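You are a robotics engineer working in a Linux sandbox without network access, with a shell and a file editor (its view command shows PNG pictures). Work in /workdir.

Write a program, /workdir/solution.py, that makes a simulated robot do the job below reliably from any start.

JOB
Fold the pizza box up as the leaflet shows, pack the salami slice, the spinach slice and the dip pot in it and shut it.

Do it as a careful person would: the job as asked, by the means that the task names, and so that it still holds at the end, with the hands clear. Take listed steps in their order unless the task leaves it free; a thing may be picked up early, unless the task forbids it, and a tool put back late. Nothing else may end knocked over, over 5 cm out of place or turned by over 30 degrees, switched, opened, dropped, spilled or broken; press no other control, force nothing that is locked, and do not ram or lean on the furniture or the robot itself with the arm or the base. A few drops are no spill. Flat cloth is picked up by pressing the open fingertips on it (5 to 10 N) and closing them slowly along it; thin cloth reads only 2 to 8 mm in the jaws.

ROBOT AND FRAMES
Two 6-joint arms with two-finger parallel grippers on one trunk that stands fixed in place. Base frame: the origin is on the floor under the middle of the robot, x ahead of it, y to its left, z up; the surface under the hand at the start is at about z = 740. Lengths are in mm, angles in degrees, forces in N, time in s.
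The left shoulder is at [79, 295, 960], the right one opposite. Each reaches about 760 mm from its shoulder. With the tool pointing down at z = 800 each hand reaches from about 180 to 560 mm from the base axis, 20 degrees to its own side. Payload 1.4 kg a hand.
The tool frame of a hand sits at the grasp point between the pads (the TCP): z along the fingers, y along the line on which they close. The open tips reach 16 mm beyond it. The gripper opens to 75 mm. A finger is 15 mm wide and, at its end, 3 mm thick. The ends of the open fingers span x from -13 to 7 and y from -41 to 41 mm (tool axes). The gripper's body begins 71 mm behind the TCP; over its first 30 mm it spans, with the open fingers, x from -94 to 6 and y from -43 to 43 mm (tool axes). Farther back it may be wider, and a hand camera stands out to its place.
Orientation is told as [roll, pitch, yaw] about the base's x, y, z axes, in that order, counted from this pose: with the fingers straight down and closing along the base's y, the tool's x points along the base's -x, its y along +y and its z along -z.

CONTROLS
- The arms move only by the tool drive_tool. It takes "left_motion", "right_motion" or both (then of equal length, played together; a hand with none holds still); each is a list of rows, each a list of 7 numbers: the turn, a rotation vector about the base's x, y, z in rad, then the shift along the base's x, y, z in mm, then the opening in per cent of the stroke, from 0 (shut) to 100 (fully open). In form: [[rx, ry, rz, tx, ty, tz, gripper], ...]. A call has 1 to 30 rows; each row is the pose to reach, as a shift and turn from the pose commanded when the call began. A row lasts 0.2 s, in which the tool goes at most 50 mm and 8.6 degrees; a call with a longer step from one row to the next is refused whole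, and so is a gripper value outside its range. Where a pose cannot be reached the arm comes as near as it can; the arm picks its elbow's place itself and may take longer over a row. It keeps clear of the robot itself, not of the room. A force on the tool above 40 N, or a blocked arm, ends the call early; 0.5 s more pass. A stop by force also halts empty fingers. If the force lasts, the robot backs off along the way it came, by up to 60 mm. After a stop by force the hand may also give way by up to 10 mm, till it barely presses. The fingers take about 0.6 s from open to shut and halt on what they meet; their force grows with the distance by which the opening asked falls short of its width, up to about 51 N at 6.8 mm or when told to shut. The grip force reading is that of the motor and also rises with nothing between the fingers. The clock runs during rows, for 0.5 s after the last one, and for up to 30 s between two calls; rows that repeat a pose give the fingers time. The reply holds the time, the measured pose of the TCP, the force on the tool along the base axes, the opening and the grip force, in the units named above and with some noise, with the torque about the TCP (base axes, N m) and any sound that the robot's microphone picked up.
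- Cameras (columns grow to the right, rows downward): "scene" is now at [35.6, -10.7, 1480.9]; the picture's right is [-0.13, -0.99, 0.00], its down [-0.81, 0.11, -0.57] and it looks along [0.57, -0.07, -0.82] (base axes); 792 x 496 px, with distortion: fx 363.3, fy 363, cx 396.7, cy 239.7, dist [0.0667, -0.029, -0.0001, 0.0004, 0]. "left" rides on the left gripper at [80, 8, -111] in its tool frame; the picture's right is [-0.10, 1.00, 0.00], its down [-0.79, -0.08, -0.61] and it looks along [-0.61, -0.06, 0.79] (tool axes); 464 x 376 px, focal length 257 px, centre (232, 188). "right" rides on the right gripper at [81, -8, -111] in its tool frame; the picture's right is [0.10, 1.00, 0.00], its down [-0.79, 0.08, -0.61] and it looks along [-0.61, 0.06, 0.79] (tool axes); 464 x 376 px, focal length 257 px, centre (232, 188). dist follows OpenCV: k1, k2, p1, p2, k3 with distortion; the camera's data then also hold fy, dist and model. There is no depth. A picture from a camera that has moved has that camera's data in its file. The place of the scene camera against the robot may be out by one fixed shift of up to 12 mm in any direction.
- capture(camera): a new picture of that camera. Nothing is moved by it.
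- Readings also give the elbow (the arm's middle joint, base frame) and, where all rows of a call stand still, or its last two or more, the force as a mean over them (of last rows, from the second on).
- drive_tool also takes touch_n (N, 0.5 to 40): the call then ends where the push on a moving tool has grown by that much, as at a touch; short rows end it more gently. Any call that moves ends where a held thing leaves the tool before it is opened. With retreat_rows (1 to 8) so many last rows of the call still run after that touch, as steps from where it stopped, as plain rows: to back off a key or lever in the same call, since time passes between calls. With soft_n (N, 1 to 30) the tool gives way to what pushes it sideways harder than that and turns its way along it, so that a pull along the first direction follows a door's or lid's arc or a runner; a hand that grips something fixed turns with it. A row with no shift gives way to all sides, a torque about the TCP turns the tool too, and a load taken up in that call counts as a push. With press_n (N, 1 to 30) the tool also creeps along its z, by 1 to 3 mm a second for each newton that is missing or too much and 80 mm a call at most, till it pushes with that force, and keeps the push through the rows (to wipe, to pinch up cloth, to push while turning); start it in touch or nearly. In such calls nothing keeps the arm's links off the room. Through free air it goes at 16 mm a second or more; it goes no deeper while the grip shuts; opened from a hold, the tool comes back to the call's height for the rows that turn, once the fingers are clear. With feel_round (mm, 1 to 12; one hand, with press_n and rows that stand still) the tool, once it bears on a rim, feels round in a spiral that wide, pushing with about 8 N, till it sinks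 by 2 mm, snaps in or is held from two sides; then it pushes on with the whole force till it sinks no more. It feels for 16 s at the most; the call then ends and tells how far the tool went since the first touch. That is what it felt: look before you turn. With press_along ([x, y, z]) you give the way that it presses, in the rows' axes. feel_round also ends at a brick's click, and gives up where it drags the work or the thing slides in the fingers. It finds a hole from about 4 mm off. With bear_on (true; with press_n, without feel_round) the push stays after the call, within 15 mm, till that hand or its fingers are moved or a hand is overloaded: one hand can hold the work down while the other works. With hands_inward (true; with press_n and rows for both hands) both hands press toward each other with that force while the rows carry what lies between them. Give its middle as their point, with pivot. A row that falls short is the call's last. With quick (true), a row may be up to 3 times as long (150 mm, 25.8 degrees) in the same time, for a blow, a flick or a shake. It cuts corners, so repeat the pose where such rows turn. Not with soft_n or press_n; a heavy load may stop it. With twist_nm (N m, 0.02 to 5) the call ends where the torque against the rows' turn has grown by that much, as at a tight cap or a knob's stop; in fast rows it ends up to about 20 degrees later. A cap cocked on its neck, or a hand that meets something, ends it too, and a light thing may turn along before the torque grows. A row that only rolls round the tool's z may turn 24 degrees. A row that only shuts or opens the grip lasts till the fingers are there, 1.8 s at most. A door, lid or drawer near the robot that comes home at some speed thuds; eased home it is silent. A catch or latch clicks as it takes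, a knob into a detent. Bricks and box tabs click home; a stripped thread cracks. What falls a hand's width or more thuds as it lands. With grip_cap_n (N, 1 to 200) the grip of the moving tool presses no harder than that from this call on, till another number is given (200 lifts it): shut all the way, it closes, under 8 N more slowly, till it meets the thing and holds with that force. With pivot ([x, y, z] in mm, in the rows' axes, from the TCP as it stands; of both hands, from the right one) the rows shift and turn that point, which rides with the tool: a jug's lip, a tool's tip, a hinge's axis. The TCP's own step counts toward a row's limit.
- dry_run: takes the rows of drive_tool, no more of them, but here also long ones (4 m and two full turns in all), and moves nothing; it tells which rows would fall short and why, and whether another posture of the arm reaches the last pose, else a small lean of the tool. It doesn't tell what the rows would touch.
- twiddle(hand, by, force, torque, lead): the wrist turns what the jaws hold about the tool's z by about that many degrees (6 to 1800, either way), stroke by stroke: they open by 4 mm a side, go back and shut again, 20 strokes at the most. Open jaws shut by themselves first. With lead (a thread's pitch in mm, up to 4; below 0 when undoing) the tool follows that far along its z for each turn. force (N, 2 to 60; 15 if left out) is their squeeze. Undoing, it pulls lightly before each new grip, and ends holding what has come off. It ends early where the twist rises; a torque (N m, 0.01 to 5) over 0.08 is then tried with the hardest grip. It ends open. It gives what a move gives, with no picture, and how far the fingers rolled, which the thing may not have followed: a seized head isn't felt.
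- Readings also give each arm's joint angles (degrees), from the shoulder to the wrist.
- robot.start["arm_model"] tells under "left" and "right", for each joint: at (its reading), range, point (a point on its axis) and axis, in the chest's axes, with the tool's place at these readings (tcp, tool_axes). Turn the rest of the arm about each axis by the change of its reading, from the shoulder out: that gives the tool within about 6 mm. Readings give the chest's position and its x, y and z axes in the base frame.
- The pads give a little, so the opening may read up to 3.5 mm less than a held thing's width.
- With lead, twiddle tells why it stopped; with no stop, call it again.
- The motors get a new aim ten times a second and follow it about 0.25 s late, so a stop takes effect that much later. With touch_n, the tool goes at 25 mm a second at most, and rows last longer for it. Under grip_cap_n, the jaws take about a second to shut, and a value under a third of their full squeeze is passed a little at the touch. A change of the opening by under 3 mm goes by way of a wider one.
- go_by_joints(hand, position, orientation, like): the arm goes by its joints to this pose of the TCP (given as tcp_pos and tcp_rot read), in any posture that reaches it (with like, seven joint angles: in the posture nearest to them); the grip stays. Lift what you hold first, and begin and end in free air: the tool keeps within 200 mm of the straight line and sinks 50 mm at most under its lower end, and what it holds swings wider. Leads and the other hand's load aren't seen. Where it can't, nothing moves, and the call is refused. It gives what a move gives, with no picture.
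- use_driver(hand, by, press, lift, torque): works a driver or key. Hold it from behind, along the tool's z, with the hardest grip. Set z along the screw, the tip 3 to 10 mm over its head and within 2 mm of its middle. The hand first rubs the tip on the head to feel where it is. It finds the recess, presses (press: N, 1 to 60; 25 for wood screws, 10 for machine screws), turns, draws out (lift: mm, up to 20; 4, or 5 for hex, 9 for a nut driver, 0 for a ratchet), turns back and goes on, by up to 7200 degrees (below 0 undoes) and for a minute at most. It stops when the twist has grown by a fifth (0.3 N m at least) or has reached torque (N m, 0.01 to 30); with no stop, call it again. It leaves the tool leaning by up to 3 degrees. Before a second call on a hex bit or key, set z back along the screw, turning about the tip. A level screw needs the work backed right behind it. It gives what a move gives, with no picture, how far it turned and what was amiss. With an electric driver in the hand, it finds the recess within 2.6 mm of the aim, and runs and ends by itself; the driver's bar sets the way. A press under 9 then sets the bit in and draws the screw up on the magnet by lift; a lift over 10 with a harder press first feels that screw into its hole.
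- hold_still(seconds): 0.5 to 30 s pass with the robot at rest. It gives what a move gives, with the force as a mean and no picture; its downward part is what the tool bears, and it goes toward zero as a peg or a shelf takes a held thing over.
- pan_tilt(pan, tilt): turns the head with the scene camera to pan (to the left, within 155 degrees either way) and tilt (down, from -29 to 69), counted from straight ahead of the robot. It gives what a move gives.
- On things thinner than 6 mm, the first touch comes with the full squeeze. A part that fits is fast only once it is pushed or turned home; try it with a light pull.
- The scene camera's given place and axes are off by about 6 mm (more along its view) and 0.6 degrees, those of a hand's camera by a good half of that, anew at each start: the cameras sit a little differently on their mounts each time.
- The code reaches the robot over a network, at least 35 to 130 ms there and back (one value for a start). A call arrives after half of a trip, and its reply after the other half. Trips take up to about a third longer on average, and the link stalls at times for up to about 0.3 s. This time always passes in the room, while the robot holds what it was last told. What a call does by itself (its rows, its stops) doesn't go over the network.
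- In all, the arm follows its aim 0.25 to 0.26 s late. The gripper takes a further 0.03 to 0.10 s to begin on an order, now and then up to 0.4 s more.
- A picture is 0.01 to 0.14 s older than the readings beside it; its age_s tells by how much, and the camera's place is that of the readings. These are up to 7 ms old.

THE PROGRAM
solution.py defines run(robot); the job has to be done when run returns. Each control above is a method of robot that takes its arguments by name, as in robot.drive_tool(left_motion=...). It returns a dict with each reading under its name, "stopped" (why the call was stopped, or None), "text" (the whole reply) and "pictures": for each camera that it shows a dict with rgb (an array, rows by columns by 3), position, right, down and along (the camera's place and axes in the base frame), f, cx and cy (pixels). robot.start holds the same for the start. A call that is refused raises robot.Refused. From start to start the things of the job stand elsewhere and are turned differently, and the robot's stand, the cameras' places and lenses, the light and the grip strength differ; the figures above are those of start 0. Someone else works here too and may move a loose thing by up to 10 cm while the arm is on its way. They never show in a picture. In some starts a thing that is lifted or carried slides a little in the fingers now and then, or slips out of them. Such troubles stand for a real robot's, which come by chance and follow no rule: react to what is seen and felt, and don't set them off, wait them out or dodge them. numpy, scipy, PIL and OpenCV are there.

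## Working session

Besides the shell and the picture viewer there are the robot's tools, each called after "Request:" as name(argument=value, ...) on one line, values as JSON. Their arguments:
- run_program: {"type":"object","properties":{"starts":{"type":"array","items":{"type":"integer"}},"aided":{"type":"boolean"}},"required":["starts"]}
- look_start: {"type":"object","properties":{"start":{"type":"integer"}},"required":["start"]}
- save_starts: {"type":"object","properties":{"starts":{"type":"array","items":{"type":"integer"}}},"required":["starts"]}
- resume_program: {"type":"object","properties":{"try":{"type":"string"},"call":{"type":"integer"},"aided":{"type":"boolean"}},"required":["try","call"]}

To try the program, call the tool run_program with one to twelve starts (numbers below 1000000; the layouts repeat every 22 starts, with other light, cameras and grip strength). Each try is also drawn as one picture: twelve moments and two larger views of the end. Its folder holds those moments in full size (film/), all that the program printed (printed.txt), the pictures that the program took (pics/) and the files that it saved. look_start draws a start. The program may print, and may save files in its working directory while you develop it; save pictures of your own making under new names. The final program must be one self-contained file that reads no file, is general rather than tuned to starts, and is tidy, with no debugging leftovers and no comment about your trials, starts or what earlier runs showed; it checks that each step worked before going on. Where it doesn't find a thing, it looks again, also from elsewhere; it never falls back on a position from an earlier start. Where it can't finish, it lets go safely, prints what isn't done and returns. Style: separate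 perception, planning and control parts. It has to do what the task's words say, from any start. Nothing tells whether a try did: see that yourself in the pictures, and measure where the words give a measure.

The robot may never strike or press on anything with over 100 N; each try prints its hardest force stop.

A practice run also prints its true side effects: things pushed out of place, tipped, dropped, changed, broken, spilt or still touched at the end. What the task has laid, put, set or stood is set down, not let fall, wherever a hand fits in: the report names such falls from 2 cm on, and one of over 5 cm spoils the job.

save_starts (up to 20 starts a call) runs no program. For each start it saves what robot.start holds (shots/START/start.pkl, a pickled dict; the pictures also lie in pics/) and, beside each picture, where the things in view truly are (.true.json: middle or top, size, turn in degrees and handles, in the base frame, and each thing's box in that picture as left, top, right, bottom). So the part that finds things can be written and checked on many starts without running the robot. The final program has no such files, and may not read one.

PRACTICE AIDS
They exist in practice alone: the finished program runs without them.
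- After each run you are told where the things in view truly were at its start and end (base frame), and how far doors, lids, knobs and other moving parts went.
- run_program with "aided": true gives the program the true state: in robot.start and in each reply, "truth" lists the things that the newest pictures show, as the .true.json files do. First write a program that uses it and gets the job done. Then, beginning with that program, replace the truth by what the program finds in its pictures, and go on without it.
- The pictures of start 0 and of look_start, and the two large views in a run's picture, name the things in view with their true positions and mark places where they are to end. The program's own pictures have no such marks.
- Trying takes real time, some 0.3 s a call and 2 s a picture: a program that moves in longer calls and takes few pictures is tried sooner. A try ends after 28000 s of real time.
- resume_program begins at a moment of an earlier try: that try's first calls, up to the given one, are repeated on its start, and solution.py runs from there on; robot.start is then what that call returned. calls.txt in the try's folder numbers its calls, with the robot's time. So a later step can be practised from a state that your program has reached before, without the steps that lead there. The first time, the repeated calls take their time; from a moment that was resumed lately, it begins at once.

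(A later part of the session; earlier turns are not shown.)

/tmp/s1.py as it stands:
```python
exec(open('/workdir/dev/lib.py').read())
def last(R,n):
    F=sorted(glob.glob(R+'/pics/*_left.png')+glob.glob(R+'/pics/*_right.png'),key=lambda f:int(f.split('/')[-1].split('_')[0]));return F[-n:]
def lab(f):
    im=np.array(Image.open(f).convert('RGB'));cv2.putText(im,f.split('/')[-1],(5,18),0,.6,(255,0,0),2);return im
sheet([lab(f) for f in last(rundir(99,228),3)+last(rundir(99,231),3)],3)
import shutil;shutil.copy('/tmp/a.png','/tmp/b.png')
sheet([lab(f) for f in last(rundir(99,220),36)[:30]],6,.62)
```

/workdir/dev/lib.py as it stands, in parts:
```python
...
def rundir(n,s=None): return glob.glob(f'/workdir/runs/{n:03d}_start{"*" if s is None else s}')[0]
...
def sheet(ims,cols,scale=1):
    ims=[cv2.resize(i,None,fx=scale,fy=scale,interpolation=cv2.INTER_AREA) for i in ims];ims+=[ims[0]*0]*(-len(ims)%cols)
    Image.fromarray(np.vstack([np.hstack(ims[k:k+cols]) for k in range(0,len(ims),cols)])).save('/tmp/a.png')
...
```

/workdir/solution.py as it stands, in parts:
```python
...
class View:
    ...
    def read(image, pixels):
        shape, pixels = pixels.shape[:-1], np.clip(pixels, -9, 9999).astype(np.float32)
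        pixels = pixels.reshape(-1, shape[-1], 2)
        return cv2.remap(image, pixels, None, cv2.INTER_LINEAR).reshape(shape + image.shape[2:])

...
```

View /tmp/a.png

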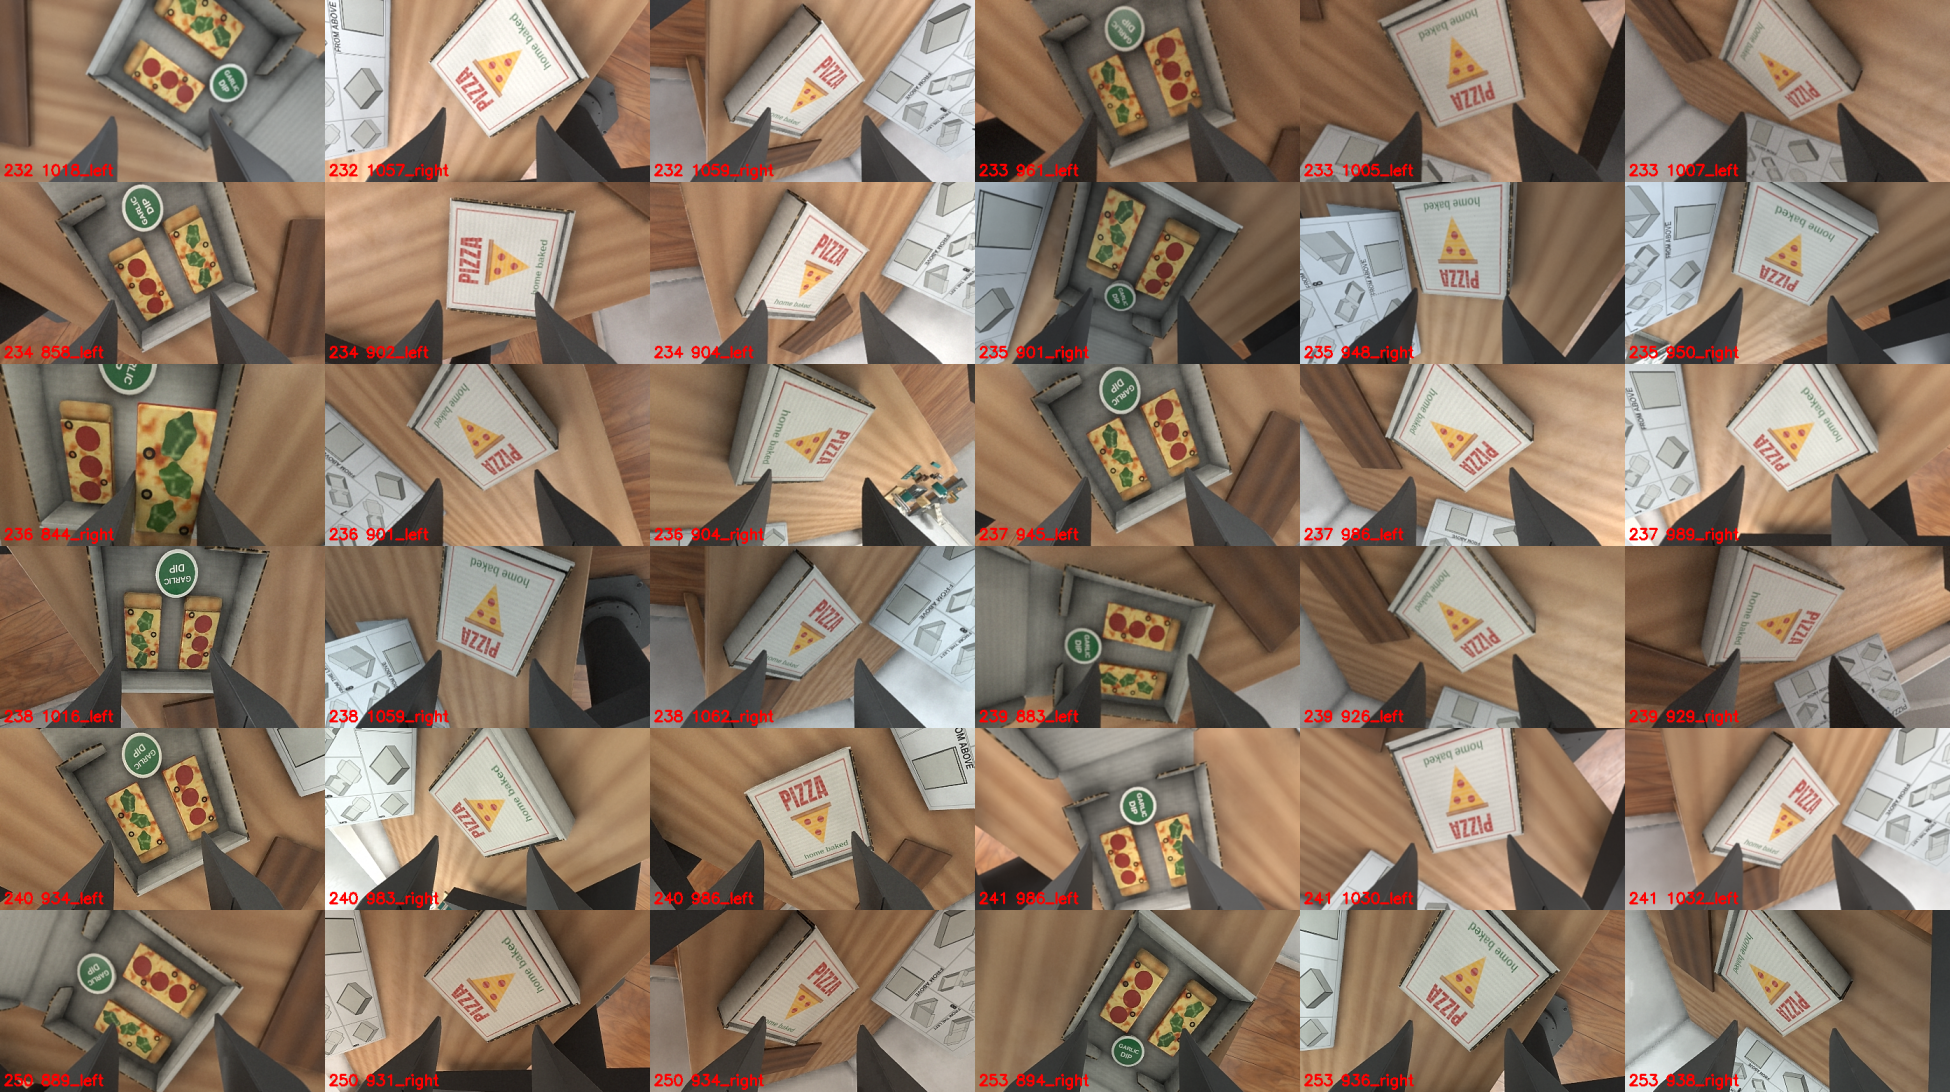

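View /workdir/runs/100_start239/film.png

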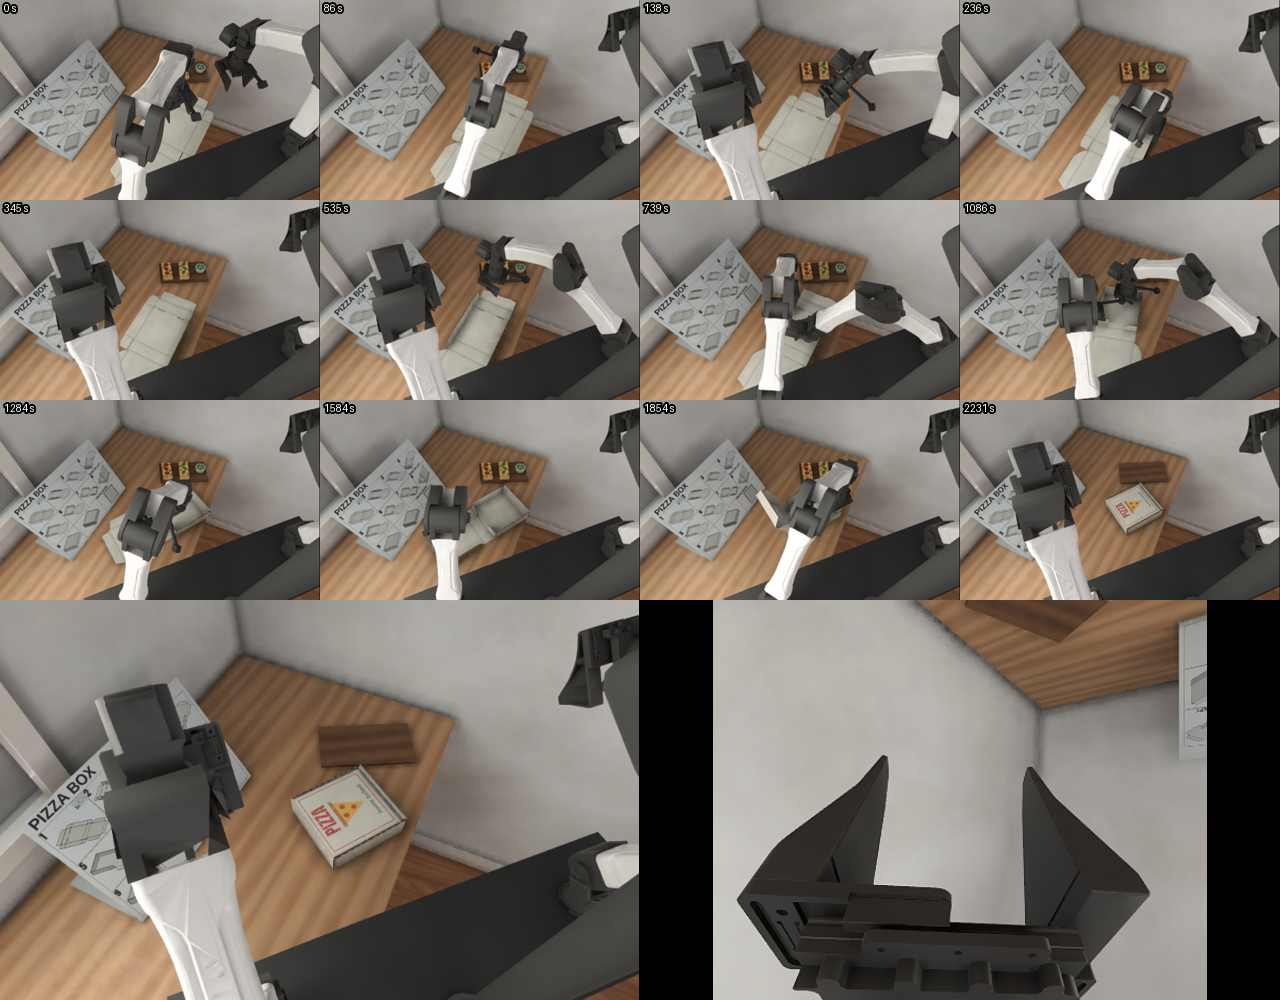

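Request:
run_program(starts=[242,243,244,245,246,247,248,249,251,252], aided=false)

```text
start 242: the program ran to its end; ended at 2265 s after 880 calls; force stops 0; side effects: pizza board was pushed out of place; picture: runs/101_start242/film.png
truly, at the start (base frame, mm): pizza box middle [328.0, 199.0, 741.0], turned 45.0 degrees; salami slice middle [583.0, -88.0, 760.0], turned -50.0 degrees; pizza box inside top [327.0, 200.0, 743.0], turned 45.0 degrees; spinach slice middle [655.0, -33.0, 760.0], turned -56.0 degrees; dip pot middle [722.0, 24.0, 762.0], turned -43.0 degrees; pizza box front wall middle [414.0, 113.0, 741.0], turned to -0.0 degrees (shut 90.0, open 0.0); pizza box wall top middle [434.0, 94.0, 741.0], turned to -0.0 degrees (shut 90.0, open 0.0); pizza box left side middle [246.0, 117.0, 741.0], turned to 0.0 degrees (shut 90.0, open 0.0); pizza box right side middle [411.0, 281.0, 741.0], turned to 0.0 degrees (shut 90.0, open 0.0); pizza box inner wall middle [453.0, 74.0, 741.0], turned to 0.0 degrees (shut 90.0, open 0.0); pizza box left front ear middle [333.0, 31.0, 741.0], turned to -0.0 degrees (shut 90.0, open 0.0); pizza box right front ear middle [497.0, 194.0, 741.0], turned to -0.0 degrees (shut 90.0, open 0.0); pizza box back wall middle [243.0, 285.0, 741.0], turned to -0.0 degrees (shut 90.0, open 0.0); pizza box right back ear middle [325.0, 367.0, 741.0], turned to 0.0 degrees (shut 90.0, open 0.0); pizza box leaflet middle [551.0, 371.0, 873.0], turned -45.0 degrees; pizza box lid middle [161.0, 367.0, 741.0], turned to 0.0 degrees (shut 90.0, open 0.0)
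truly, at the end (base frame, mm): pizza box middle [412.0, 13.0, 741.0], turned 27.0 degrees; salami slice middle [458.0, 19.0, 753.0], turned -63.0 degrees; pizza box inside top [411.0, 15.0, 743.0], turned 27.0 degrees; spinach slice middle [380.0, -22.0, 753.0], turned 118.0 degrees; dip pot middle [378.0, 74.0, 755.0], turned 157.0 degrees
truly, parts that move: pizza box front wall turns from 90 (shut) to 0 (open) degrees: -0 at the start, -0.3 to 90.6 on the way, 89.6 at the end; pizza box wall top turns from 90 (shut) to 0 (open) degrees: -0 at the start, -1.5 to 79.8 on the way, 76.5 at the end; pizza box left side turns from 90 (shut) to 0 (open) degrees: 0 at the start, 0 to 143.5 on the way, 89.5 at the end; pizza box right side turns from 90 (shut) to 0 (open) degrees: 0 at the start, 0 to 142.6 on the way, 89.5 at the end; pizza box inner wall turns from 90 (shut) to 0 (open) degrees: 0 at the start, 0 to 125.1 on the way, 102.5 at the end; pizza box left front ear turns from 90 (shut) to 0 (open) degrees: -0 at the start, -16.2 to 143.8 on the way, 89.6 at the end; pizza box right front ear turns from 90 (shut) to 0 (open) degrees: -0 at the start, -13.7 to 143.3 on the way, 89.6 at the end; pizza box back wall turns from 90 (shut) to 0 (open) degrees: -0 at the start, -1 to 90.5 on the way, 87.5 at the end
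The box is folded, packed and shut.

start 243: the program ran to its end; ended at 2033 s after 794 calls; force stops 0; side effects: none; picture: runs/101_start243/film.png
truly, at the start (base frame, mm): pizza box middle [401.0, 229.0, 741.0], turned 56.0 degrees; salami slice middle [579.0, -32.0, 760.0], turned -115.0 degrees; pizza box inside top [399.0, 230.0, 743.0], turned 56.0 degrees; spinach slice middle [659.0, -73.0, 760.0], turned -121.0 degrees; dip pot middle [739.0, -110.0, 762.0], turned -108.0 degrees; pizza box back wall middle [301.0, 298.0, 741.0], turned to -0.0 degrees (shut 90.0, open 0.0); pizza box left side middle [335.0, 133.0, 741.0], turned to 0.0 degrees (shut 90.0, open 0.0); pizza box right side middle [466.0, 325.0, 741.0], turned to 0.0 degrees (shut 90.0, open 0.0); pizza box left back ear middle [235.0, 202.0, 741.0], turned to 0.0 degrees (shut 90.0, open 0.0); pizza box front wall middle [501.0, 161.0, 741.0], turned to -0.0 degrees (shut 90.0, open 0.0); pizza box right back ear middle [367.0, 393.0, 741.0], turned to 0.0 degrees (shut 90.0, open 0.0); pizza box wall top middle [524.0, 145.0, 741.0], turned to -0.0 degrees (shut 90.0, open 0.0); pizza box left front ear middle [436.0, 64.0, 741.0], turned to -0.0 degrees (shut 90.0, open 0.0); pizza box right front ear middle [567.0, 256.0, 741.0], turned to -0.0 degrees (shut 90.0, open 0.0); pizza box inner wall middle [546.0, 129.0, 741.0], turned to 0.0 degrees (shut 90.0, open 0.0); pizza box lid middle [205.0, 363.0, 741.0], turned to 0.0 degrees (shut 90.0, open 0.0)
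truly, at the end (base frame, mm): 
truly, parts that move: pizza box back wall turns from 90 (shut) to 0 (open) degrees: -0 at the start, -1 to 90.5 on the way, 87.5 at the end; pizza box left side turns from 90 (shut) to 0 (open) degrees: 0 at the start, 0 to 141.2 on the way, 89.5 at the end; pizza box right side turns from 90 (shut) to 0 (open) degrees: 0 at the start, 0 to 144.1 on the way, 89.5 at the end; pizza box left back ear turns from 90 (shut) to 0 (open) degrees: 0 at the start, -11 to 147.7 on the way, 89.4 at the end; pizza box front wall turns from 90 (shut) to 0 (open) degrees: -0 at the start, -0.4 to 90.5 on the way, 89.6 at the end; pizza box right back ear turns from 90 (shut) to 0 (open) degrees: 0 at the start, -18.1 to 147.6 on the way, 89.4 at the end; pizza box wall top turns from 90 (shut) to 0 (open) degrees: -0 at the start, -0.8 to 80.7 on the way, 78.1 at the end; pizza box left front ear turns from 90 (shut) to 0 (open) degrees: -0 at the start, -10.8 to 144 on the way, 89.6 at the end
The box is folded, packed and shut.

start 244: the program ran to its end; ended at 2157 s after 810 calls; force stops 1, the hardest at 40 N; side effects: none; picture: runs/101_start244/film.png
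truly, at the start (base frame, mm): pizza box middle [393.0, 113.0, 741.0], turned 47.0 degrees; salami slice middle [577.0, -106.0, 760.0], turned -117.0 degrees; pizza box inside top [391.0, 114.0, 743.0], turned 47.0 degrees; spinach slice middle [655.0, -151.0, 760.0], turned -123.0 degrees; dip pot middle [734.0, -191.0, 762.0], turned -110.0 degrees; pizza box left side middle [313.0, 28.0, 741.0], turned to 0.0 degrees (shut 90.0, open 0.0); pizza box back wall middle [304.0, 196.0, 741.0], turned to -0.0 degrees (shut 90.0, open 0.0); pizza box left back ear middle [225.0, 111.0, 741.0], turned to 0.0 degrees (shut 90.0, open 0.0); pizza box right side middle [472.0, 197.0, 741.0], turned to 0.0 degrees (shut 90.0, open 0.0); pizza box front wall middle [481.0, 30.0, 741.0], turned to -0.0 degrees (shut 90.0, open 0.0); pizza box left front ear middle [402.0, -56.0, 741.0], turned to -0.0 degrees (shut 90.0, open 0.0); pizza box right back ear middle [384.0, 280.0, 741.0], turned to 0.0 degrees (shut 90.0, open 0.0); pizza box lid middle [220.0, 275.0, 741.0], turned to 0.0 degrees (shut 90.0, open 0.0); pizza box left lid wing middle [144.0, 200.0, 741.0], turned to 0.0 degrees (shut 90.0, open 0.0); pizza box wall top middle [501.0, 10.0, 741.0], turned to -0.0 degrees (shut 90.0, open 0.0); pizza box inner wall middle [521.0, -8.0, 741.0], turned to 0.0 degrees (shut 90.0, open 0.0)
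truly, at the end (base frame, mm): pizza box inside top [410.0, -11.0, 743.0], turned 18.0 degrees
truly, parts that move: pizza box left side turns from 90 (shut) to 0 (open) degrees: 0 at the start, 0 to 142 on the way, 89.5 at the end; pizza box back wall turns from 90 (shut) to 0 (open) degrees: -0 at the start, -0.4 to 90.5 on the way, 87.5 at the end; pizza box left back ear turns from 90 (shut) to 0 (open) degrees: 0 at the start, -12.7 to 145.7 on the way, 89.4 at the end; pizza box right side turns from 90 (shut) to 0 (open) degrees: 0 at the start, 0 to 140.9 on the way, 89.5 at the end; pizza box front wall turns from 90 (shut) to 0 (open) degrees: -0 at the start, -0.6 to 90.5 on the way, 89.6 at the end; pizza box left front ear turns from 90 (shut) to 0 (open) degrees: -0 at the start, -12.4 to 143.6 on the way, 89.6 at the end; pizza box right back ear turns from 90 (shut) to 0 (open) degrees: 0 at the start, -10.3 to 149.9 on the way, 89.4 at the end; pizza box lid turns from 90 (shut) to 0 (open) degrees: 0 at the start, -0.1 to 94.2 on the way, 94.2 at the end
Trying to fold the left side: a move ended early: stopped in row 2 (left hand): the force on the tool passed its limit at 40 N (the readings are from after the stop); the commanded pose is now the measured one.
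The box is folded, packed and shut.

start 245: the program ran to its end; ended at 2520 s after 1024 calls; force stops 2, the hardest at 40 N; side effects: none; picture: runs/101_start245/film.png
truly, at the start (base frame, mm): pizza box middle [352.0, 240.0, 741.0], turned 75.0 degrees; salami slice middle [653.0, 136.0, 760.0], turned 174.0 degrees; pizza box inside top [350.0, 241.0, 743.0], turned 75.0 degrees; spinach slice middle [639.0, 47.0, 760.0], turned 168.0 degrees; dip pot middle [631.0, -41.0, 762.0], turned -179.0 degrees; pizza box back wall middle [235.0, 271.0, 741.0], turned to -0.0 degrees (shut 90.0, open 0.0); pizza box left side middle [322.0, 128.0, 741.0], turned to 0.0 degrees (shut 90.0, open 0.0); pizza box right side middle [382.0, 352.0, 741.0], turned to 0.0 degrees (shut 90.0, open 0.0); pizza box front wall middle [469.0, 209.0, 741.0], turned to -0.0 degrees (shut 90.0, open 0.0); pizza box right back ear middle [265.0, 383.0, 741.0], turned to 0.0 degrees (shut 90.0, open 0.0); pizza box wall top middle [496.0, 202.0, 741.0], turned to -0.0 degrees (shut 90.0, open 0.0); pizza box left front ear middle [440.0, 96.0, 741.0], turned to -0.0 degrees (shut 90.0, open 0.0); pizza box right front ear middle [500.0, 321.0, 741.0], turned to -0.0 degrees (shut 90.0, open 0.0); pizza box inner wall middle [523.0, 195.0, 741.0], turned to 0.0 degrees (shut 90.0, open 0.0); pizza box leaflet middle [533.0, 471.0, 873.0], turned -36.0 degrees; pizza box lid flap middle [15.0, 330.0, 741.0], turned to 0.0 degrees (shut 90.0, open 0.0)
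truly, at the end (base frame, mm): pizza box middle [414.0, 133.0, 741.0], turned 29.0 degrees; pizza box inside top [413.0, 135.0, 743.0], turned 29.0 degrees; pizza box back wall middle [367.0, 219.0, 766.0], turned to 87.5 degrees (shut 90.0, open 0.0); pizza box lid middle [411.0, 140.0, 789.0], turned to 93.3 degrees (shut 90.0, open 0.0)
truly, parts that move: pizza box back wall turns from 90 (shut) to 0 (open) degrees: -0 at the start, -0.5 to 90.6 on the way, 87.5 at the end; pizza box left side turns from 90 (shut) to 0 (open) degrees: 0 at the start, 0 to 140.3 on the way, 89.4 at the end; pizza box right side turns from 90 (shut) to 0 (open) degrees: 0 at the start, 0 to 142.3 on the way, 89.4 at the end; pizza box front wall turns from 90 (shut) to 0 (open) degrees: -0 at the start, -0.4 to 90.6 on the way, 89.6 at the end; pizza box right back ear turns from 90 (shut) to 0 (open) degrees: 0 at the start, -13.3 to 142.1 on the way, 89.5 at the end; pizza box wall top turns from 90 (shut) to 0 (open) degrees: -0 at the start, -1.6 to 80 on the way, 77.2 at the end; pizza box left front ear turns from 90 (shut) to 0 (open) degrees: -0 at the start, -8.7 to 143.7 on the way, 89.6 at the end; pizza box right front ear turns from 90 (shut) to 0 (open) degrees: -0 at the start, -13 to 142.9 on the way, 89.6 at the end
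Trying to fold the right side: a move ended early: stopped in row 1 (left hand): the force on the tool passed its limit at 40 N (the readings are from after the stop); the commanded pose is now the measured one.
Trying to fold the left back ear: a move ended early: stopped in row 8 (right hand): the force on the tool passed its limit at 40 N (the readings are from after the stop); the commanded pose is now the measured one.
The box is folded, packed and shut.

start 246: the program ran to its end; ended at 3588 s after 1395 calls; force stops 0; side effects: pizza box flap is still touched; picture: runs/101_start246/film.png
truly, at the start (base frame, mm): pizza box middle [282.0, 148.0, 741.0], turned 56.0 degrees; salami slice middle [652.0, -135.0, 760.0], turned 66.0 degrees; pizza box inside top [281.0, 149.0, 743.0], turned 56.0 degrees; spinach slice middle [572.0, -94.0, 760.0], turned 60.0 degrees; dip pot middle [491.0, -59.0, 762.0], turned 73.0 degrees; pizza box left front ear middle [319.0, -17.0, 741.0], turned to -0.0 degrees (shut 90.0, open 0.0); pizza box right side middle [347.0, 245.0, 741.0], turned to 0.0 degrees (shut 90.0, open 0.0); pizza box front wall middle [383.0, 81.0, 741.0], turned to -0.0 degrees (shut 90.0, open 0.0); pizza box left side middle [217.0, 52.0, 741.0], turned to 0.0 degrees (shut 90.0, open 0.0); pizza box back wall middle [181.0, 216.0, 741.0], turned to -0.0 degrees (shut 90.0, open 0.0); pizza box wall top middle [406.0, 65.0, 741.0], turned to -0.0 degrees (shut 90.0, open 0.0); pizza box inner wall middle [429.0, 50.0, 741.0], turned to 0.0 degrees (shut 90.0, open 0.0); pizza box right front ear middle [448.0, 176.0, 741.0], turned to -0.0 degrees (shut 90.0, open 0.0); pizza box right back ear middle [246.0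, 312.0, 741.0], turned to 0.0 degrees (shut 90.0, open 0.0); pizza box leaflet middle [475.0, 394.0, 873.0], turned -42.0 degrees; dark wooden board middle [574.0, -96.0, 745.0], turned 63.0 degrees
truly, at the end (base frame, mm): pizza box middle [402.0, 146.0, 741.0], turned 91.0 degrees; salami slice middle [652.0, -135.0, 760.0], turned 66.0 degrees; pizza box inside top [401.0, 146.0, 743.0], turned 91.0 degrees; spinach slice middle [572.0, -94.0, 760.0], turned 60.0 degrees; dip pot middle [491.0, -59.0, 762.0], turned 73.0 degrees; pizza box leaflet middle [477.0, 398.0, 873.0], turned -41.0 degrees; pizza box right back ear middle [306.0, 207.0, 765.0], turned to 86.4 degrees (shut 90.0, open 0.0); pizza box right side middle [401.0, 237.0, 766.0], turned to 91.1 degrees (shut 90.0, open 0.0)
truly, parts that move: pizza box left front ear turns from 90 (shut) to 0 (open) degrees: -0 at the start, -11.7 to 144 on the way, 89.7 at the end; pizza box right side turns from 90 (shut) to 0 (open) degrees: 0 at the start, 0 to 141.2 on the way, 91.1 at the end; pizza box front wall turns from 90 (shut) to 0 (open) degrees: -0 at the start, -0.4 to 92.6 on the way, 89.6 at the end; pizza box left side turns from 90 (shut) to 0 (open) degrees: 0 at the start, 0 to 141.7 on the way, 88.6 at the end; pizza box back wall turns from 90 (shut) to 0 (open) degrees: -0 at the start, -1.4 to 0.3 on the way, 0 at the end; pizza box wall top turns from 90 (shut) to 0 (open) degrees: -0 at the start, -1.8 to 97 on the way, 77.2 at the end; pizza box inner wall turns from 90 (shut) to 0 (open) degrees: 0 at the start, 0 to 121.6 on the way, 101.8 at the end; pizza box right front ear turns from 90 (shut) to 0 (open) degrees: -0 at the start, -10.7 to 132.7 on the way, 89.6 at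 the end
Not done: raise the lid, and what comes after it (there is no place for the box at which the hands can do it).

start 247: the program ran to its end; ended at 2617 s after 978 calls; force stops 0; side effects: none; picture: runs/101_start247/film.png
truly, at the start (base frame, mm): pizza box middle [345.0, 177.0, 741.0], turned 41.0 degrees; salami slice middle [637.0, -143.0, 760.0], turned 32.0 degrees; pizza box inside top [344.0, 178.0, 743.0], turned 41.0 degrees; spinach slice middle [593.0, -65.0, 760.0], turned 26.0 degrees; dip pot middle [545.0, 9.0, 762.0], turned 39.0 degrees; pizza box back wall middle [265.0, 268.0, 741.0], turned to -0.0 degrees (shut 90.0, open 0.0); pizza box right side middle [433.0, 254.0, 741.0], turned to 0.0 degrees (shut 90.0, open 0.0); pizza box right back ear middle [353.0, 344.0, 741.0], turned to 0.0 degrees (shut 90.0, open 0.0); pizza box left front ear middle [339.0, 9.0, 741.0], turned to -0.0 degrees (shut 90.0, open 0.0); pizza box left side middle [258.0, 100.0, 741.0], turned to 0.0 degrees (shut 90.0, open 0.0); pizza box left back ear middle [179.0, 191.0, 741.0], turned to 0.0 degrees (shut 90.0, open 0.0); pizza box front wall middle [426.0, 86.0, 741.0], turned to -0.0 degrees (shut 90.0, open 0.0); pizza box lid middle [188.0, 355.0, 741.0], turned to 0.0 degrees (shut 90.0, open 0.0); pizza box right lid wing middle [266.0, 428.0, 741.0], turned to 0.0 degrees (shut 90.0, open 0.0); pizza box right front ear middle [513.0, 162.0, 741.0], turned to -0.0 degrees (shut 90.0, open 0.0); pizza box wall top middle [444.0, 65.0, 741.0], turned to -0.0 degrees (shut 90.0, open 0.0)
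truly, at the end (base frame, mm): pizza box inside top [415.0, 134.0, 743.0], turned 11.0 degrees; pizza box back wall middle [397.0, 228.0, 766.0], turned to 87.5 degrees (shut 90.0, open 0.0); pizza box lid middle [414.0, 139.0, 788.0], turned to 93.9 degrees (shut 90.0, open 0.0); pizza box left lid wing middle [329.0, 120.0, 769.0], turned to 89.2 degrees (shut 90.0, open 0.0)
truly, parts that move: pizza box back wall turns from 90 (shut) to 0 (open) degrees: -0 at the start, -0.2 to 90.6 on the way, 87.5 at the end; pizza box right side turns from 90 (shut) to 0 (open) degrees: 0 at the start, 0 to 143.3 on the way, 89.5 at the end; pizza box right back ear turns from 90 (shut) to 0 (open) degrees: 0 at the start, -16.3 to 137.4 on the way, 89.4 at the end; pizza box left front ear turns from 90 (shut) to 0 (open) degrees: -0 at the start, -15.3 to 143.5 on the way, 89.6 at the end; pizza box left side turns from 90 (shut) to 0 (open) degrees: 0 at the start, 0 to 143.3 on the way, 89.5 at the end; pizza box left back ear turns from 90 (shut) to 0 (open) degrees: 0 at the start, -15.9 to 143.4 on the way, 89.4 at the end; pizza box front wall turns from 90 (shut) to 0 (open) degrees: -0 at the start, -0.5 to 90.6 on the way, 89.6 at the end; pizza box lid turns from 90 (shut) to 0 (open) degrees: 0 at the start, -1.1 to 93.9 on the way, 93.9 at the end
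Trying to fold the right front ear: a move ended early: stopped in row 2 (right hand): the arm was blocked (hand on something outside); the commanded pose is now the measured one.
The box is folded, packed and shut.

start 248: the program ran to its end; ended at 2459 s after 942 calls; force stops 0; side effects: none; picture: runs/101_start248/film.png
truly, at the start (base frame, mm): pizza box middle [380.0, 190.0, 741.0], turned 80.0 degrees; salami slice middle [590.0, -153.0, 760.0], turned -20.0 degrees; pizza box inside top [378.0, 190.0, 743.0], turned 80.0 degrees; spinach slice middle [626.0, -70.0, 760.0], turned -26.0 degrees; dip pot middle [657.0, 13.0, 762.0], turned -13.0 degrees; pizza box left side middle [358.0, 76.0, 741.0], turned to 0.0 degrees (shut 90.0, open 0.0); pizza box left back ear middle [240.0, 98.0, 741.0], turned to 0.0 degrees (shut 90.0, open 0.0); pizza box back wall middle [260.0, 212.0, 741.0], turned to -0.0 degrees (shut 90.0, open 0.0); pizza box left front ear middle [479.0, 54.0, 741.0], turned to -0.0 degrees (shut 90.0, open 0.0); pizza box left lid wing middle [124.0, 129.0, 741.0], turned to 0.0 degrees (shut 90.0, open 0.0); pizza box front wall middle [499.0, 168.0, 741.0], turned to -0.0 degrees (shut 90.0, open 0.0); pizza box lid middle [146.0, 233.0, 741.0], turned to 0.0 degrees (shut 90.0, open 0.0); pizza box right side middle [401.0, 304.0, 741.0], turned to 0.0 degrees (shut 90.0, open 0.0); pizza box right back ear middle [282.0, 326.0, 741.0], turned to 0.0 degrees (shut 90.0, open 0.0); pizza box wall top middle [526.0, 163.0, 741.0], turned to -0.0 degrees (shut 90.0, open 0.0); pizza box inner wall middle [553.0, 158.0, 741.0], turned to 0.0 degrees (shut 90.0, open 0.0)
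truly, at the end (base frame, mm): pizza box middle [430.0, 25.0, 741.0], turned 15.0 degrees; salami slice middle [393.0, -5.0, 753.0], turned 105.0 degrees; pizza box inside top [430.0, 27.0, 743.0], turned 15.0 degrees; spinach slice middle [476.0, 21.0, 753.0], turned 105.0 degrees; dip pot middle [416.0, 93.0, 755.0], turned -54.0 degrees
truly, parts that move: pizza box left side turns from 90 (shut) to 0 (open) degrees: 0 at the start, 0 to 142.4 on the way, 89.5 at the end; pizza box left back ear turns from 90 (shut) to 0 (open) degrees: 0 at the start, -13.5 to 147.1 on the way, 89.4 at the end; pizza box back wall turns from 90 (shut) to 0 (open) degrees: -0 at the start, -0.8 to 90.5 on the way, 87.5 at the end; pizza box left front ear turns from 90 (shut) to 0 (open) degrees: -0 at the start, -13.3 to 143.7 on the way, 89.6 at the end; pizza box left lid wing turns from 90 (shut) to 0 (open) degrees: 0 at the start, 0 to 160.8 on the way, 89.9 at the end; pizza box front wall turns from 90 (shut) to 0 (open) degrees: -0 at the start, -0.7 to 90.5 on the way, 89.6 at the end; pizza box lid turns from 90 (shut) to 0 (open) degrees: 0 at the start, -0.2 to 93.9 on the way, 93.9 at the end; pizza box right side turns from 90 (shut) to 0 (open) degrees: 0 at the start, 0 to 142.5 on the way, 89.5 at the end
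Trying to fold the inner wall: a move ended early: stopped in row 7 (left hand): the arm was blocked (hand on something outside); the commanded pose is now the measured one.
The box is folded, packed and shut.

start 249: the program ran to its end; ended at 2499 s after 946 calls; force stops 2, the hardest at 40 N; side effects: none; picture: runs/101_start249/film.png
truly, at the start (base frame, mm): pizza box middle [326.0, 204.0, 741.0], turned 47.0 degrees; salami slice middle [503.0, -44.0, 760.0], turned -115.0 degrees; pizza box inside top [325.0, 205.0, 743.0], turned 47.0 degrees; spinach slice middle [582.0, -86.0, 760.0], turned -121.0 degrees; dip pot middle [662.0, -124.0, 762.0], turned -108.0 degrees; pizza box front wall middle [415.0, 121.0, 741.0], turned to -0.0 degrees (shut 90.0, open 0.0); pizza box wall top middle [436.0, 102.0, 741.0], turned to -0.0 degrees (shut 90.0, open 0.0); pizza box left side middle [247.0, 118.0, 741.0], turned to 0.0 degrees (shut 90.0, open 0.0); pizza box right side middle [405.0, 289.0, 741.0], turned to 0.0 degrees (shut 90.0, open 0.0); pizza box inner wall middle [456.0, 84.0, 741.0], turned to 0.0 degrees (shut 90.0, open 0.0); pizza box left front ear middle [337.0, 35.0, 741.0], turned to -0.0 degrees (shut 90.0, open 0.0); pizza box right front ear middle [495.0, 206.0, 741.0], turned to -0.0 degrees (shut 90.0, open 0.0); pizza box back wall middle [237.0, 286.0, 741.0], turned to -0.0 degrees (shut 90.0, open 0.0); pizza box left back ear middle [159.0, 200.0, 741.0], turned to 0.0 degrees (shut 90.0, open 0.0); pizza box right back ear middle [316.0, 371.0, 741.0], turned to 0.0 degrees (shut 90.0, open 0.0); pizza box lid middle [151.0, 364.0, 741.0], turned to 0.0 degrees (shut 90.0, open 0.0)
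truly, at the end (base frame, mm): pizza box middle [396.0, 134.0, 741.0], turned 10.0 degrees; pizza box inside top [396.0, 135.0, 743.0], turned 10.0 degrees; pizza box back wall middle [380.0, 230.0, 766.0], turned to 87.5 degrees (shut 90.0, open 0.0); pizza box lid middle [395.0, 141.0, 788.0], turned to 93.9 degrees (shut 90.0, open 0.0); pizza box left lid wing middle [309.0, 123.0, 769.0], turned to 87.8 degrees (shut 90.0, open 0.0)
truly, parts that move: pizza box front wall turns from 90 (shut) to 0 (open) degrees: -0 at the start, -0.3 to 90.5 on the way, 89.6 at the end; pizza box wall top turns from 90 (shut) to 0 (open) degrees: -0 at the start, -1.2 to 79.9 on the way, 76.8 at the end; pizza box left side turns from 90 (shut) to 0 (open) degrees: 0 at the start, 0 to 141.8 on the way, 89.5 at the end; pizza box right side turns from 90 (shut) to 0 (open) degrees: 0 at the start, 0 to 140.9 on the way, 89.5 at the end; pizza box inner wall turns from 90 (shut) to 0 (open) degrees: 0 at the start, 0 to 121.2 on the way, 102.1 at the end; pizza box left front ear turns from 90 (shut) to 0 (open) degrees: -0 at the start, -12.1 to 143.6 on the way, 89.6 at the end; pizza box right front ear turns from 90 (shut) to 0 (open) degrees: -0 at the start, -10.1 to 143.5 on the way, 89.6 at the end; pizza box back wall turns from 90 (shut) to 0 (open) degrees: -0 at the start, -0.2 to 90.6 on the way, 87.5 at the end
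Trying to raise the lid: a move ended early: stopped in row 8 (left hand): the force on the tool passed its limit at 40 N (the readings are from after the stop); the commanded pose is now the measured one.
Trying to raise the lid: a move ended early: stopped in row 18 (left hand): the force on the tool passed its limit at 40 N (the readings are from after the stop); the commanded pose is now the measured one.
The box is folded, packed and shut.

start 251: the program ran to its end; ended at 2778 s after 1074 calls; force stops 0; side effects: none; picture: runs/101_start251/film.png
truly, at the start (base frame, mm): pizza box middle [342.0, 168.0, 741.0], turned 25.0 degrees; salami slice middle [680.0, -197.0, 760.0], turned 70.0 degrees; pizza box inside top [342.0, 170.0, 743.0], turned 25.0 degrees; spinach slice middle [597.0, -162.0, 760.0], turned 64.0 degrees; dip pot middle [514.0, -132.0, 762.0], turned 77.0 degrees; pizza box right side middle [448.0, 217.0, 741.0], turned to 0.0 degrees (shut 90.0, open 0.0); pizza box back wall middle [291.0, 278.0, 741.0], turned to -0.0 degrees (shut 90.0, open 0.0); pizza box left side middle [237.0, 119.0, 741.0], turned to 0.0 degrees (shut 90.0, open 0.0); pizza box front wall middle [393.0, 58.0, 741.0], turned to -0.0 degrees (shut 90.0, open 0.0); pizza box right back ear middle [397.0, 327.0, 741.0], turned to 0.0 degrees (shut 90.0, open 0.0); pizza box left back ear middle [186.0, 229.0, 741.0], turned to 0.0 degrees (shut 90.0, open 0.0); pizza box wall top middle [405.0, 33.0, 741.0], turned to -0.0 degrees (shut 90.0, open 0.0); pizza box right front ear middle [499.0, 106.0, 741.0], turned to -0.0 degrees (shut 90.0, open 0.0); pizza box left front ear middle [289.0, 8.0, 741.0], turned to -0.0 degrees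 (shut 90.0, open 0.0); pizza box inner wall middle [417.0, 8.0, 741.0], turned to 0.0 degrees (shut 90.0, open 0.0); pizza box lid middle [242.0, 383.0, 741.0], turned to 0.0 degrees (shut 90.0, open 0.0)
truly, at the end (base frame, mm): pizza box middle [414.0, 52.0, 741.0], turned 26.0 degrees; salami slice middle [462.0, 56.0, 753.0], turned -64.0 degrees; pizza box inside top [413.0, 54.0, 743.0], turned 26.0 degrees; spinach slice middle [385.0, 19.0, 753.0], turned 116.0 degrees; dip pot middle [383.0, 113.0, 755.0], turned 117.0 degrees
truly, parts that move: pizza box right side turns from 90 (shut) to 0 (open) degrees: 0 at the start, 0 to 140.4 on the way, 89.5 at the end; pizza box back wall turns from 90 (shut) to 0 (open) degrees: -0 at the start, -0.6 to 90.5 on the way, 87.5 at the end; pizza box left side turns from 90 (shut) to 0 (open) degrees: 0 at the start, -0.1 to 140.9 on the way, 89.5 at the end; pizza box front wall turns from 90 (shut) to 0 (open) degrees: -0 at the start, -0.4 to 90.6 on the way, 89.6 at the end; pizza box right back ear turns from 90 (shut) to 0 (open) degrees: 0 at the start, -0.5 to 151 on the way, 89.5 at the end; pizza box left back ear turns from 90 (shut) to 0 (open) degrees: 0 at the start, -10.3 to 147.8 on the way, 89.4 at the end; pizza box wall top turns from 90 (shut) to 0 (open) degrees: -0 at the start, -1.2 to 80.3 on the way, 77.6 at the end; pizza box right front ear turns from 90 (shut) to 0 (open) degrees: -0 at the start, -9 to 143.1 on the way, 89.6 at the end
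The box is folded, packed and shut.

start 252: the program ran to its end; ended at 2178 s after 834 calls; force stops 1, the hardest at 40 N; side effects: none; picture: runs/101_start252/film.png
truly, at the start (base frame, mm): pizza box middle [363.0, 156.0, 741.0], turned 55.0 degrees; salami slice middle [501.0, -143.0, 760.0], turned -49.0 degrees; pizza box inside top [362.0, 157.0, 743.0], turned 55.0 degrees; spinach slice middle [572.0, -88.0, 760.0], turned -55.0 degrees; dip pot middle [638.0, -30.0, 762.0], turned -42.0 degrees; pizza box back wall middle [264.0, 226.0, 741.0], turned to -0.0 degrees (shut 90.0, open 0.0); pizza box left side middle [296.0, 61.0, 741.0], turned to 0.0 degrees (shut 90.0, open 0.0); pizza box left back ear middle [197.0, 131.0, 741.0], turned to 0.0 degrees (shut 90.0, open 0.0); pizza box right side middle [430.0, 251.0, 741.0], turned to 0.0 degrees (shut 90.0, open 0.0); pizza box right back ear middle [331.0, 321.0, 741.0], turned to 0.0 degrees (shut 90.0, open 0.0); pizza box lid middle [169.0, 293.0, 741.0], turned to 0.0 degrees (shut 90.0, open 0.0); pizza box front wall middle [462.0, 86.0, 741.0], turned to -0.0 degrees (shut 90.0, open 0.0); pizza box left lid wing middle [105.0, 209.0, 741.0], turned to 0.0 degrees (shut 90.0, open 0.0); pizza box left front ear middle [396.0, -9.0, 741.0], turned to -0.0 degrees (shut 90.0, open 0.0); pizza box wall top middle [485.0, 70.0, 741.0], turned to -0.0 degrees (shut 90.0, open 0.0); pizza box right lid wing middle [228.0, 382.0, 741.0], turned to 0.0 degrees (shut 90.0, open 0.0)
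truly, at the end (base frame, mm): pizza box middle [431.0, 46.0, 741.0], turned 17.0 degrees; salami slice middle [396.0, 16.0, 753.0], turned 108.0 degrees; pizza box inside top [431.0, 47.0, 743.0], turned 17.0 degrees; spinach slice middle [476.0, 41.0, 753.0], turned -74.0 degrees; dip pot middle [415.0, 111.0, 755.0], turned -94.0 degrees
truly, parts that move: pizza box back wall turns from 90 (shut) to 0 (open) degrees: -0 at the start, -0.2 to 90.5 on the way, 87.5 at the end; pizza box left side turns from 90 (shut) to 0 (open) degrees: 0 at the start, 0 to 142.4 on the way, 89.5 at the end; pizza box left back ear turns from 90 (shut) to 0 (open) degrees: 0 at the start, -13.7 to 146.9 on the way, 89.4 at the end; pizza box right side turns from 90 (shut) to 0 (open) degrees: 0 at the start, 0 to 142.7 on the way, 89.5 at the end; pizza box right back ear turns from 90 (shut) to 0 (open) degrees: 0 at the start, -14.2 to 148.6 on the way, 89.4 at the end; pizza box lid turns from 90 (shut) to 0 (open) degrees: 0 at the start, -0.2 to 94 on the way, 93.9 at the end; pizza box front wall turns from 90 (shut) to 0 (open) degrees: -0 at the start, -0.3 to 90.6 on the way, 89.6 at the end; pizza box left lid wing turns from 90 (shut) to 0 (open) degrees: 0 at the start, 0 to 155.4 on the way, 87.8 at the end
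Trying to fold the right side: a move ended early: stopped in row 22 (left hand): the force on the tool passed its limit at 40 N (the readings are from after the stop); the commanded pose is now the measured one.
The box is folded, packed and shut.
```

```bash
cd /workdir; for d in runs/10[01]_*; do echo -n "${d: -3} $(stat -c %y $d/solution.py | cut -c12-16) $(ls -tr --time-style=+%H:%M -l $d/pics | sed -n '2p;$p' | awk '{printf $6" "}')| "; done; echo; cat > /tmp/s7.py <<'E'
exec(open('/tmp/s1.py').read().split('sheet(')[0])
F=last(rundir(101,246),999);print(len(F))
sheet([lab(f) for f in F[-144::4]],6,.62)
E
dev/py /tmp/s7.py; sed -n '/^def raise_task/,/^def shut_task/p;/^def slide_path/,/^def plan_slide/p' src/c_plan.py; sed -n '/    def space/,/    def [a-r]/p' src/c_plan.py;  sed -n '/def measure/,$p' src/d_ctrl.py
```

```text
232 22:10 00:00 00:00 | 233 22:10 00:00 00:00 | 234 22:10 00:00 00:00 | 235 22:11 00:00 00:00 | 236 22:10 00:00 00:00 | 237 22:11 00:00 00:00 | 238 22:11 00:00 00:00 | 239 22:10 00:00 00:00 | 240 22:10 00:00 00:00 | 241 22:11 00:00 00:00 | 250 22:10 00:00 00:00 | 253 22:10 00:00 00:00 | 242 23:05 00:00 00:00 | 243 23:04 00:00 00:00 | 244 23:04 00:00 00:00 | 245 23:04 00:00 00:00 | 246 23:05 00:00 00:00 | 247 23:05 00:00 00:00 | 248 23:04 00:00 00:00 | 249 23:04 00:00 00:00 | 251 23:04 00:00 00:00 | 252 23:04 00:00 00:00 | 
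239
def raise_task(room, box):
    """One hand raises the lid and the back wall; the other holds the floor down."""
    def check(option, place):
        return room.margins(option.hand, option.move.lift + option.move.push + option.move.leave, place).min()

    moves = [(Raise(facing, tilt, -facing * slide, -facing * swing), np.abs([tilt, slide, swing]) @ [0.2, 0.03, 0.1])
             for facing, tilt, slide, swing in grid((1, -1), (-10, 0, 10, 20), (-40, 0, 30, 60), (-17, 0, 17, 32))]
    stages = [box.folded({"back wall": wall, "lid": lid}) for wall, lid in ((0, 0), (0, 20), (0, 45), (88, 28))]
    holds = floor_holds(17, (-40, -20, 0), stages[-1])
    return Task(options_for(moves), cloud_of(*stages), [(holds, slice(None))], check=check)


def shut_task(box):
def slide_path(start, goal):
    return np.array([between(start, goal, share) for share in np.linspace(0, 1, 9)])


class Ways:
    """The places of a grid to which the box can be slid, and the shortest free ways there."""

    GRID = on_table(*grid(range(210, 600, 20), range(-260, 380, 20), range(0, 360, 10)).T)

    def __init__(self, room, box):
        self.room, self.cloud = room, box.cloud()
        places = np.concatenate([[box.where], self.GRID])
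        space = np.concatenate([room.space(self.cloud[::3], BEARING[:4] / 2, part)
                                for part in np.array_split(places, 20)])
        free = space >= min(space[0] - 1, 3)
        self.places = places[free]
        tree = KDTree(np.column_stack([self.places[:, :2, 3], 115 * self.places[:, :2, 0]]))
        lengths = tree.sparse_distance_matrix(tree, 36).multiply(1 + 3 * ramp(space[free], 20, 3))
        self.before = dijkstra(lengths, indices=0, return_predecessors=True)[1]

    def first_leg(self, index):
        """The farthest place on the way to a place that one straight slide reaches, or None."""
        while index > 0:
            space = self.room.space(self.cloud, BEARING[:4] / 2, slide_path(self.places[0], self.places[index]))
            if space.min() > min(space[0], space[-1], 10) - 4 or self.before[index] == 0:
                return self.places[index]
            index = self.before[index]
        return None


def find_station(room, box, task, later, elsewhere=False):
    """The margin of a place for the box at which the task can be done well, and if possible the later ones too,
    and where to slide the box next on the way there. Far places count only if no near one will do."""
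    def ratings(task, places):
        return np.max([option.score(room.rate(option.hand, option.keys, places)) for option in task.options], 0)

    def try_out(batch, count):
        scores = merits[batch] + ratings(task, places[batch])
        best = np.argsort(-scores)[:150]
        batch, scores, tried = batch[best], scores[best], []
        for other, weight in zip(later, (0.12, 0.05)):
            cramped = room.space(other.cloud[::4], other.needs, places[batch]) < 8
            scores += weight * (ratings(other, places[batch]) - 30 * cramped)
        while len(tried) < count and scores.max(initial=-np.inf) > -100 and not (tried and tried[-1][0] > GOOD + 3):
            index = batch[scores.argmax()]
            leg = ways.first_leg(index)
            if leg is not None:
                tried.append((choose(room, task, places[index]).margin, leg))
            offsets = invert(places[index]) @ places[batch]
            scores[scores.argmax()] = -np.inf
            scores -= 3 * (np.hypot(offsets[:, 0, 3], offsets[:, 1, 3]) + 2 * np.abs(yaw_of(offsets)) < 50)
        return tried

    ways = Ways(room, box)
    places, moves = ways.places, invert(box.where) @ ways.places
    effort = np.hypot(moves[:, 0, 3], moves[:, 1, 3]) / 150 + np.abs(yaw_of(moves)) / 40
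    effort += 20 * elsewhere * (effort < 0.6)
    effort += 6 * ramp((places[:, :3, 1] * unit(room.things["board"][0][:3, 3] - places[:, :3, 3])).sum(1), -0.3, 0.5)
    effort += 8 * ramp(clearance(carry(places, task.cloud[::12]), 0, task.shuns), 30, 10)
    space = np.where(ways.before >= 0, room.space(task.cloud[::4], task.needs, places), -np.inf)
    merits, order = np.minimum(space, 30) / 6 - effort, np.argsort(effort)
    free, found = order[space[order] > np.clip(np.sort(space)[-60:][0], 4, 12)], [(-np.inf, None)]
    for count, batch in itertools.product((12, 45), (free[:700], free[700::1 + len(free) // 1000])):
        if len(batch) and max(margin for margin, _ in found) < ENOUGH + 1:
            found += try_out(batch, count)
    return max(found, key=lambda pair: pair[0])


def plan_slide(room, box, goal):
    def space(self, cloud, needs, places):
        """How far, at each place, the box's points keep from what is about, and `needs` lie on the table."""
        points = carry(places, cloud)
        free = np.minimum(self.fixtures(points), self.trunk(points) + 6 * (cloud[:, 2] < 54))
        free = np.minimum(free, carry(invert(self.corner), points)[..., 1] + 110)
        return np.minimum(free.min(-1), carry(invert(self.corner) @ places, needs)[..., 1].min(-1))

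    def route(self, arm, start, goal, gap, others):
    def measure(self, *creases):
        """Finds where the box now lies and how far these creases are folded."""
        box, self.unknown = self.tracker.box, creases
        target = carry(box.where, box.cloud(creases or ["floor"]).mean(0) * [0.7, 0.8, 0.7])
        if not any(len(views) > 1 and self.tracker.follow(views[-3:], creases) for views in self.looks(target, 6)):
            raise Trouble("the box cannot be made out")
        self.unknown = ()
        self.confirmed, self.doubted = self.doubted and max(apart(box.where, self.tracker.box.where)) < 5, False
```

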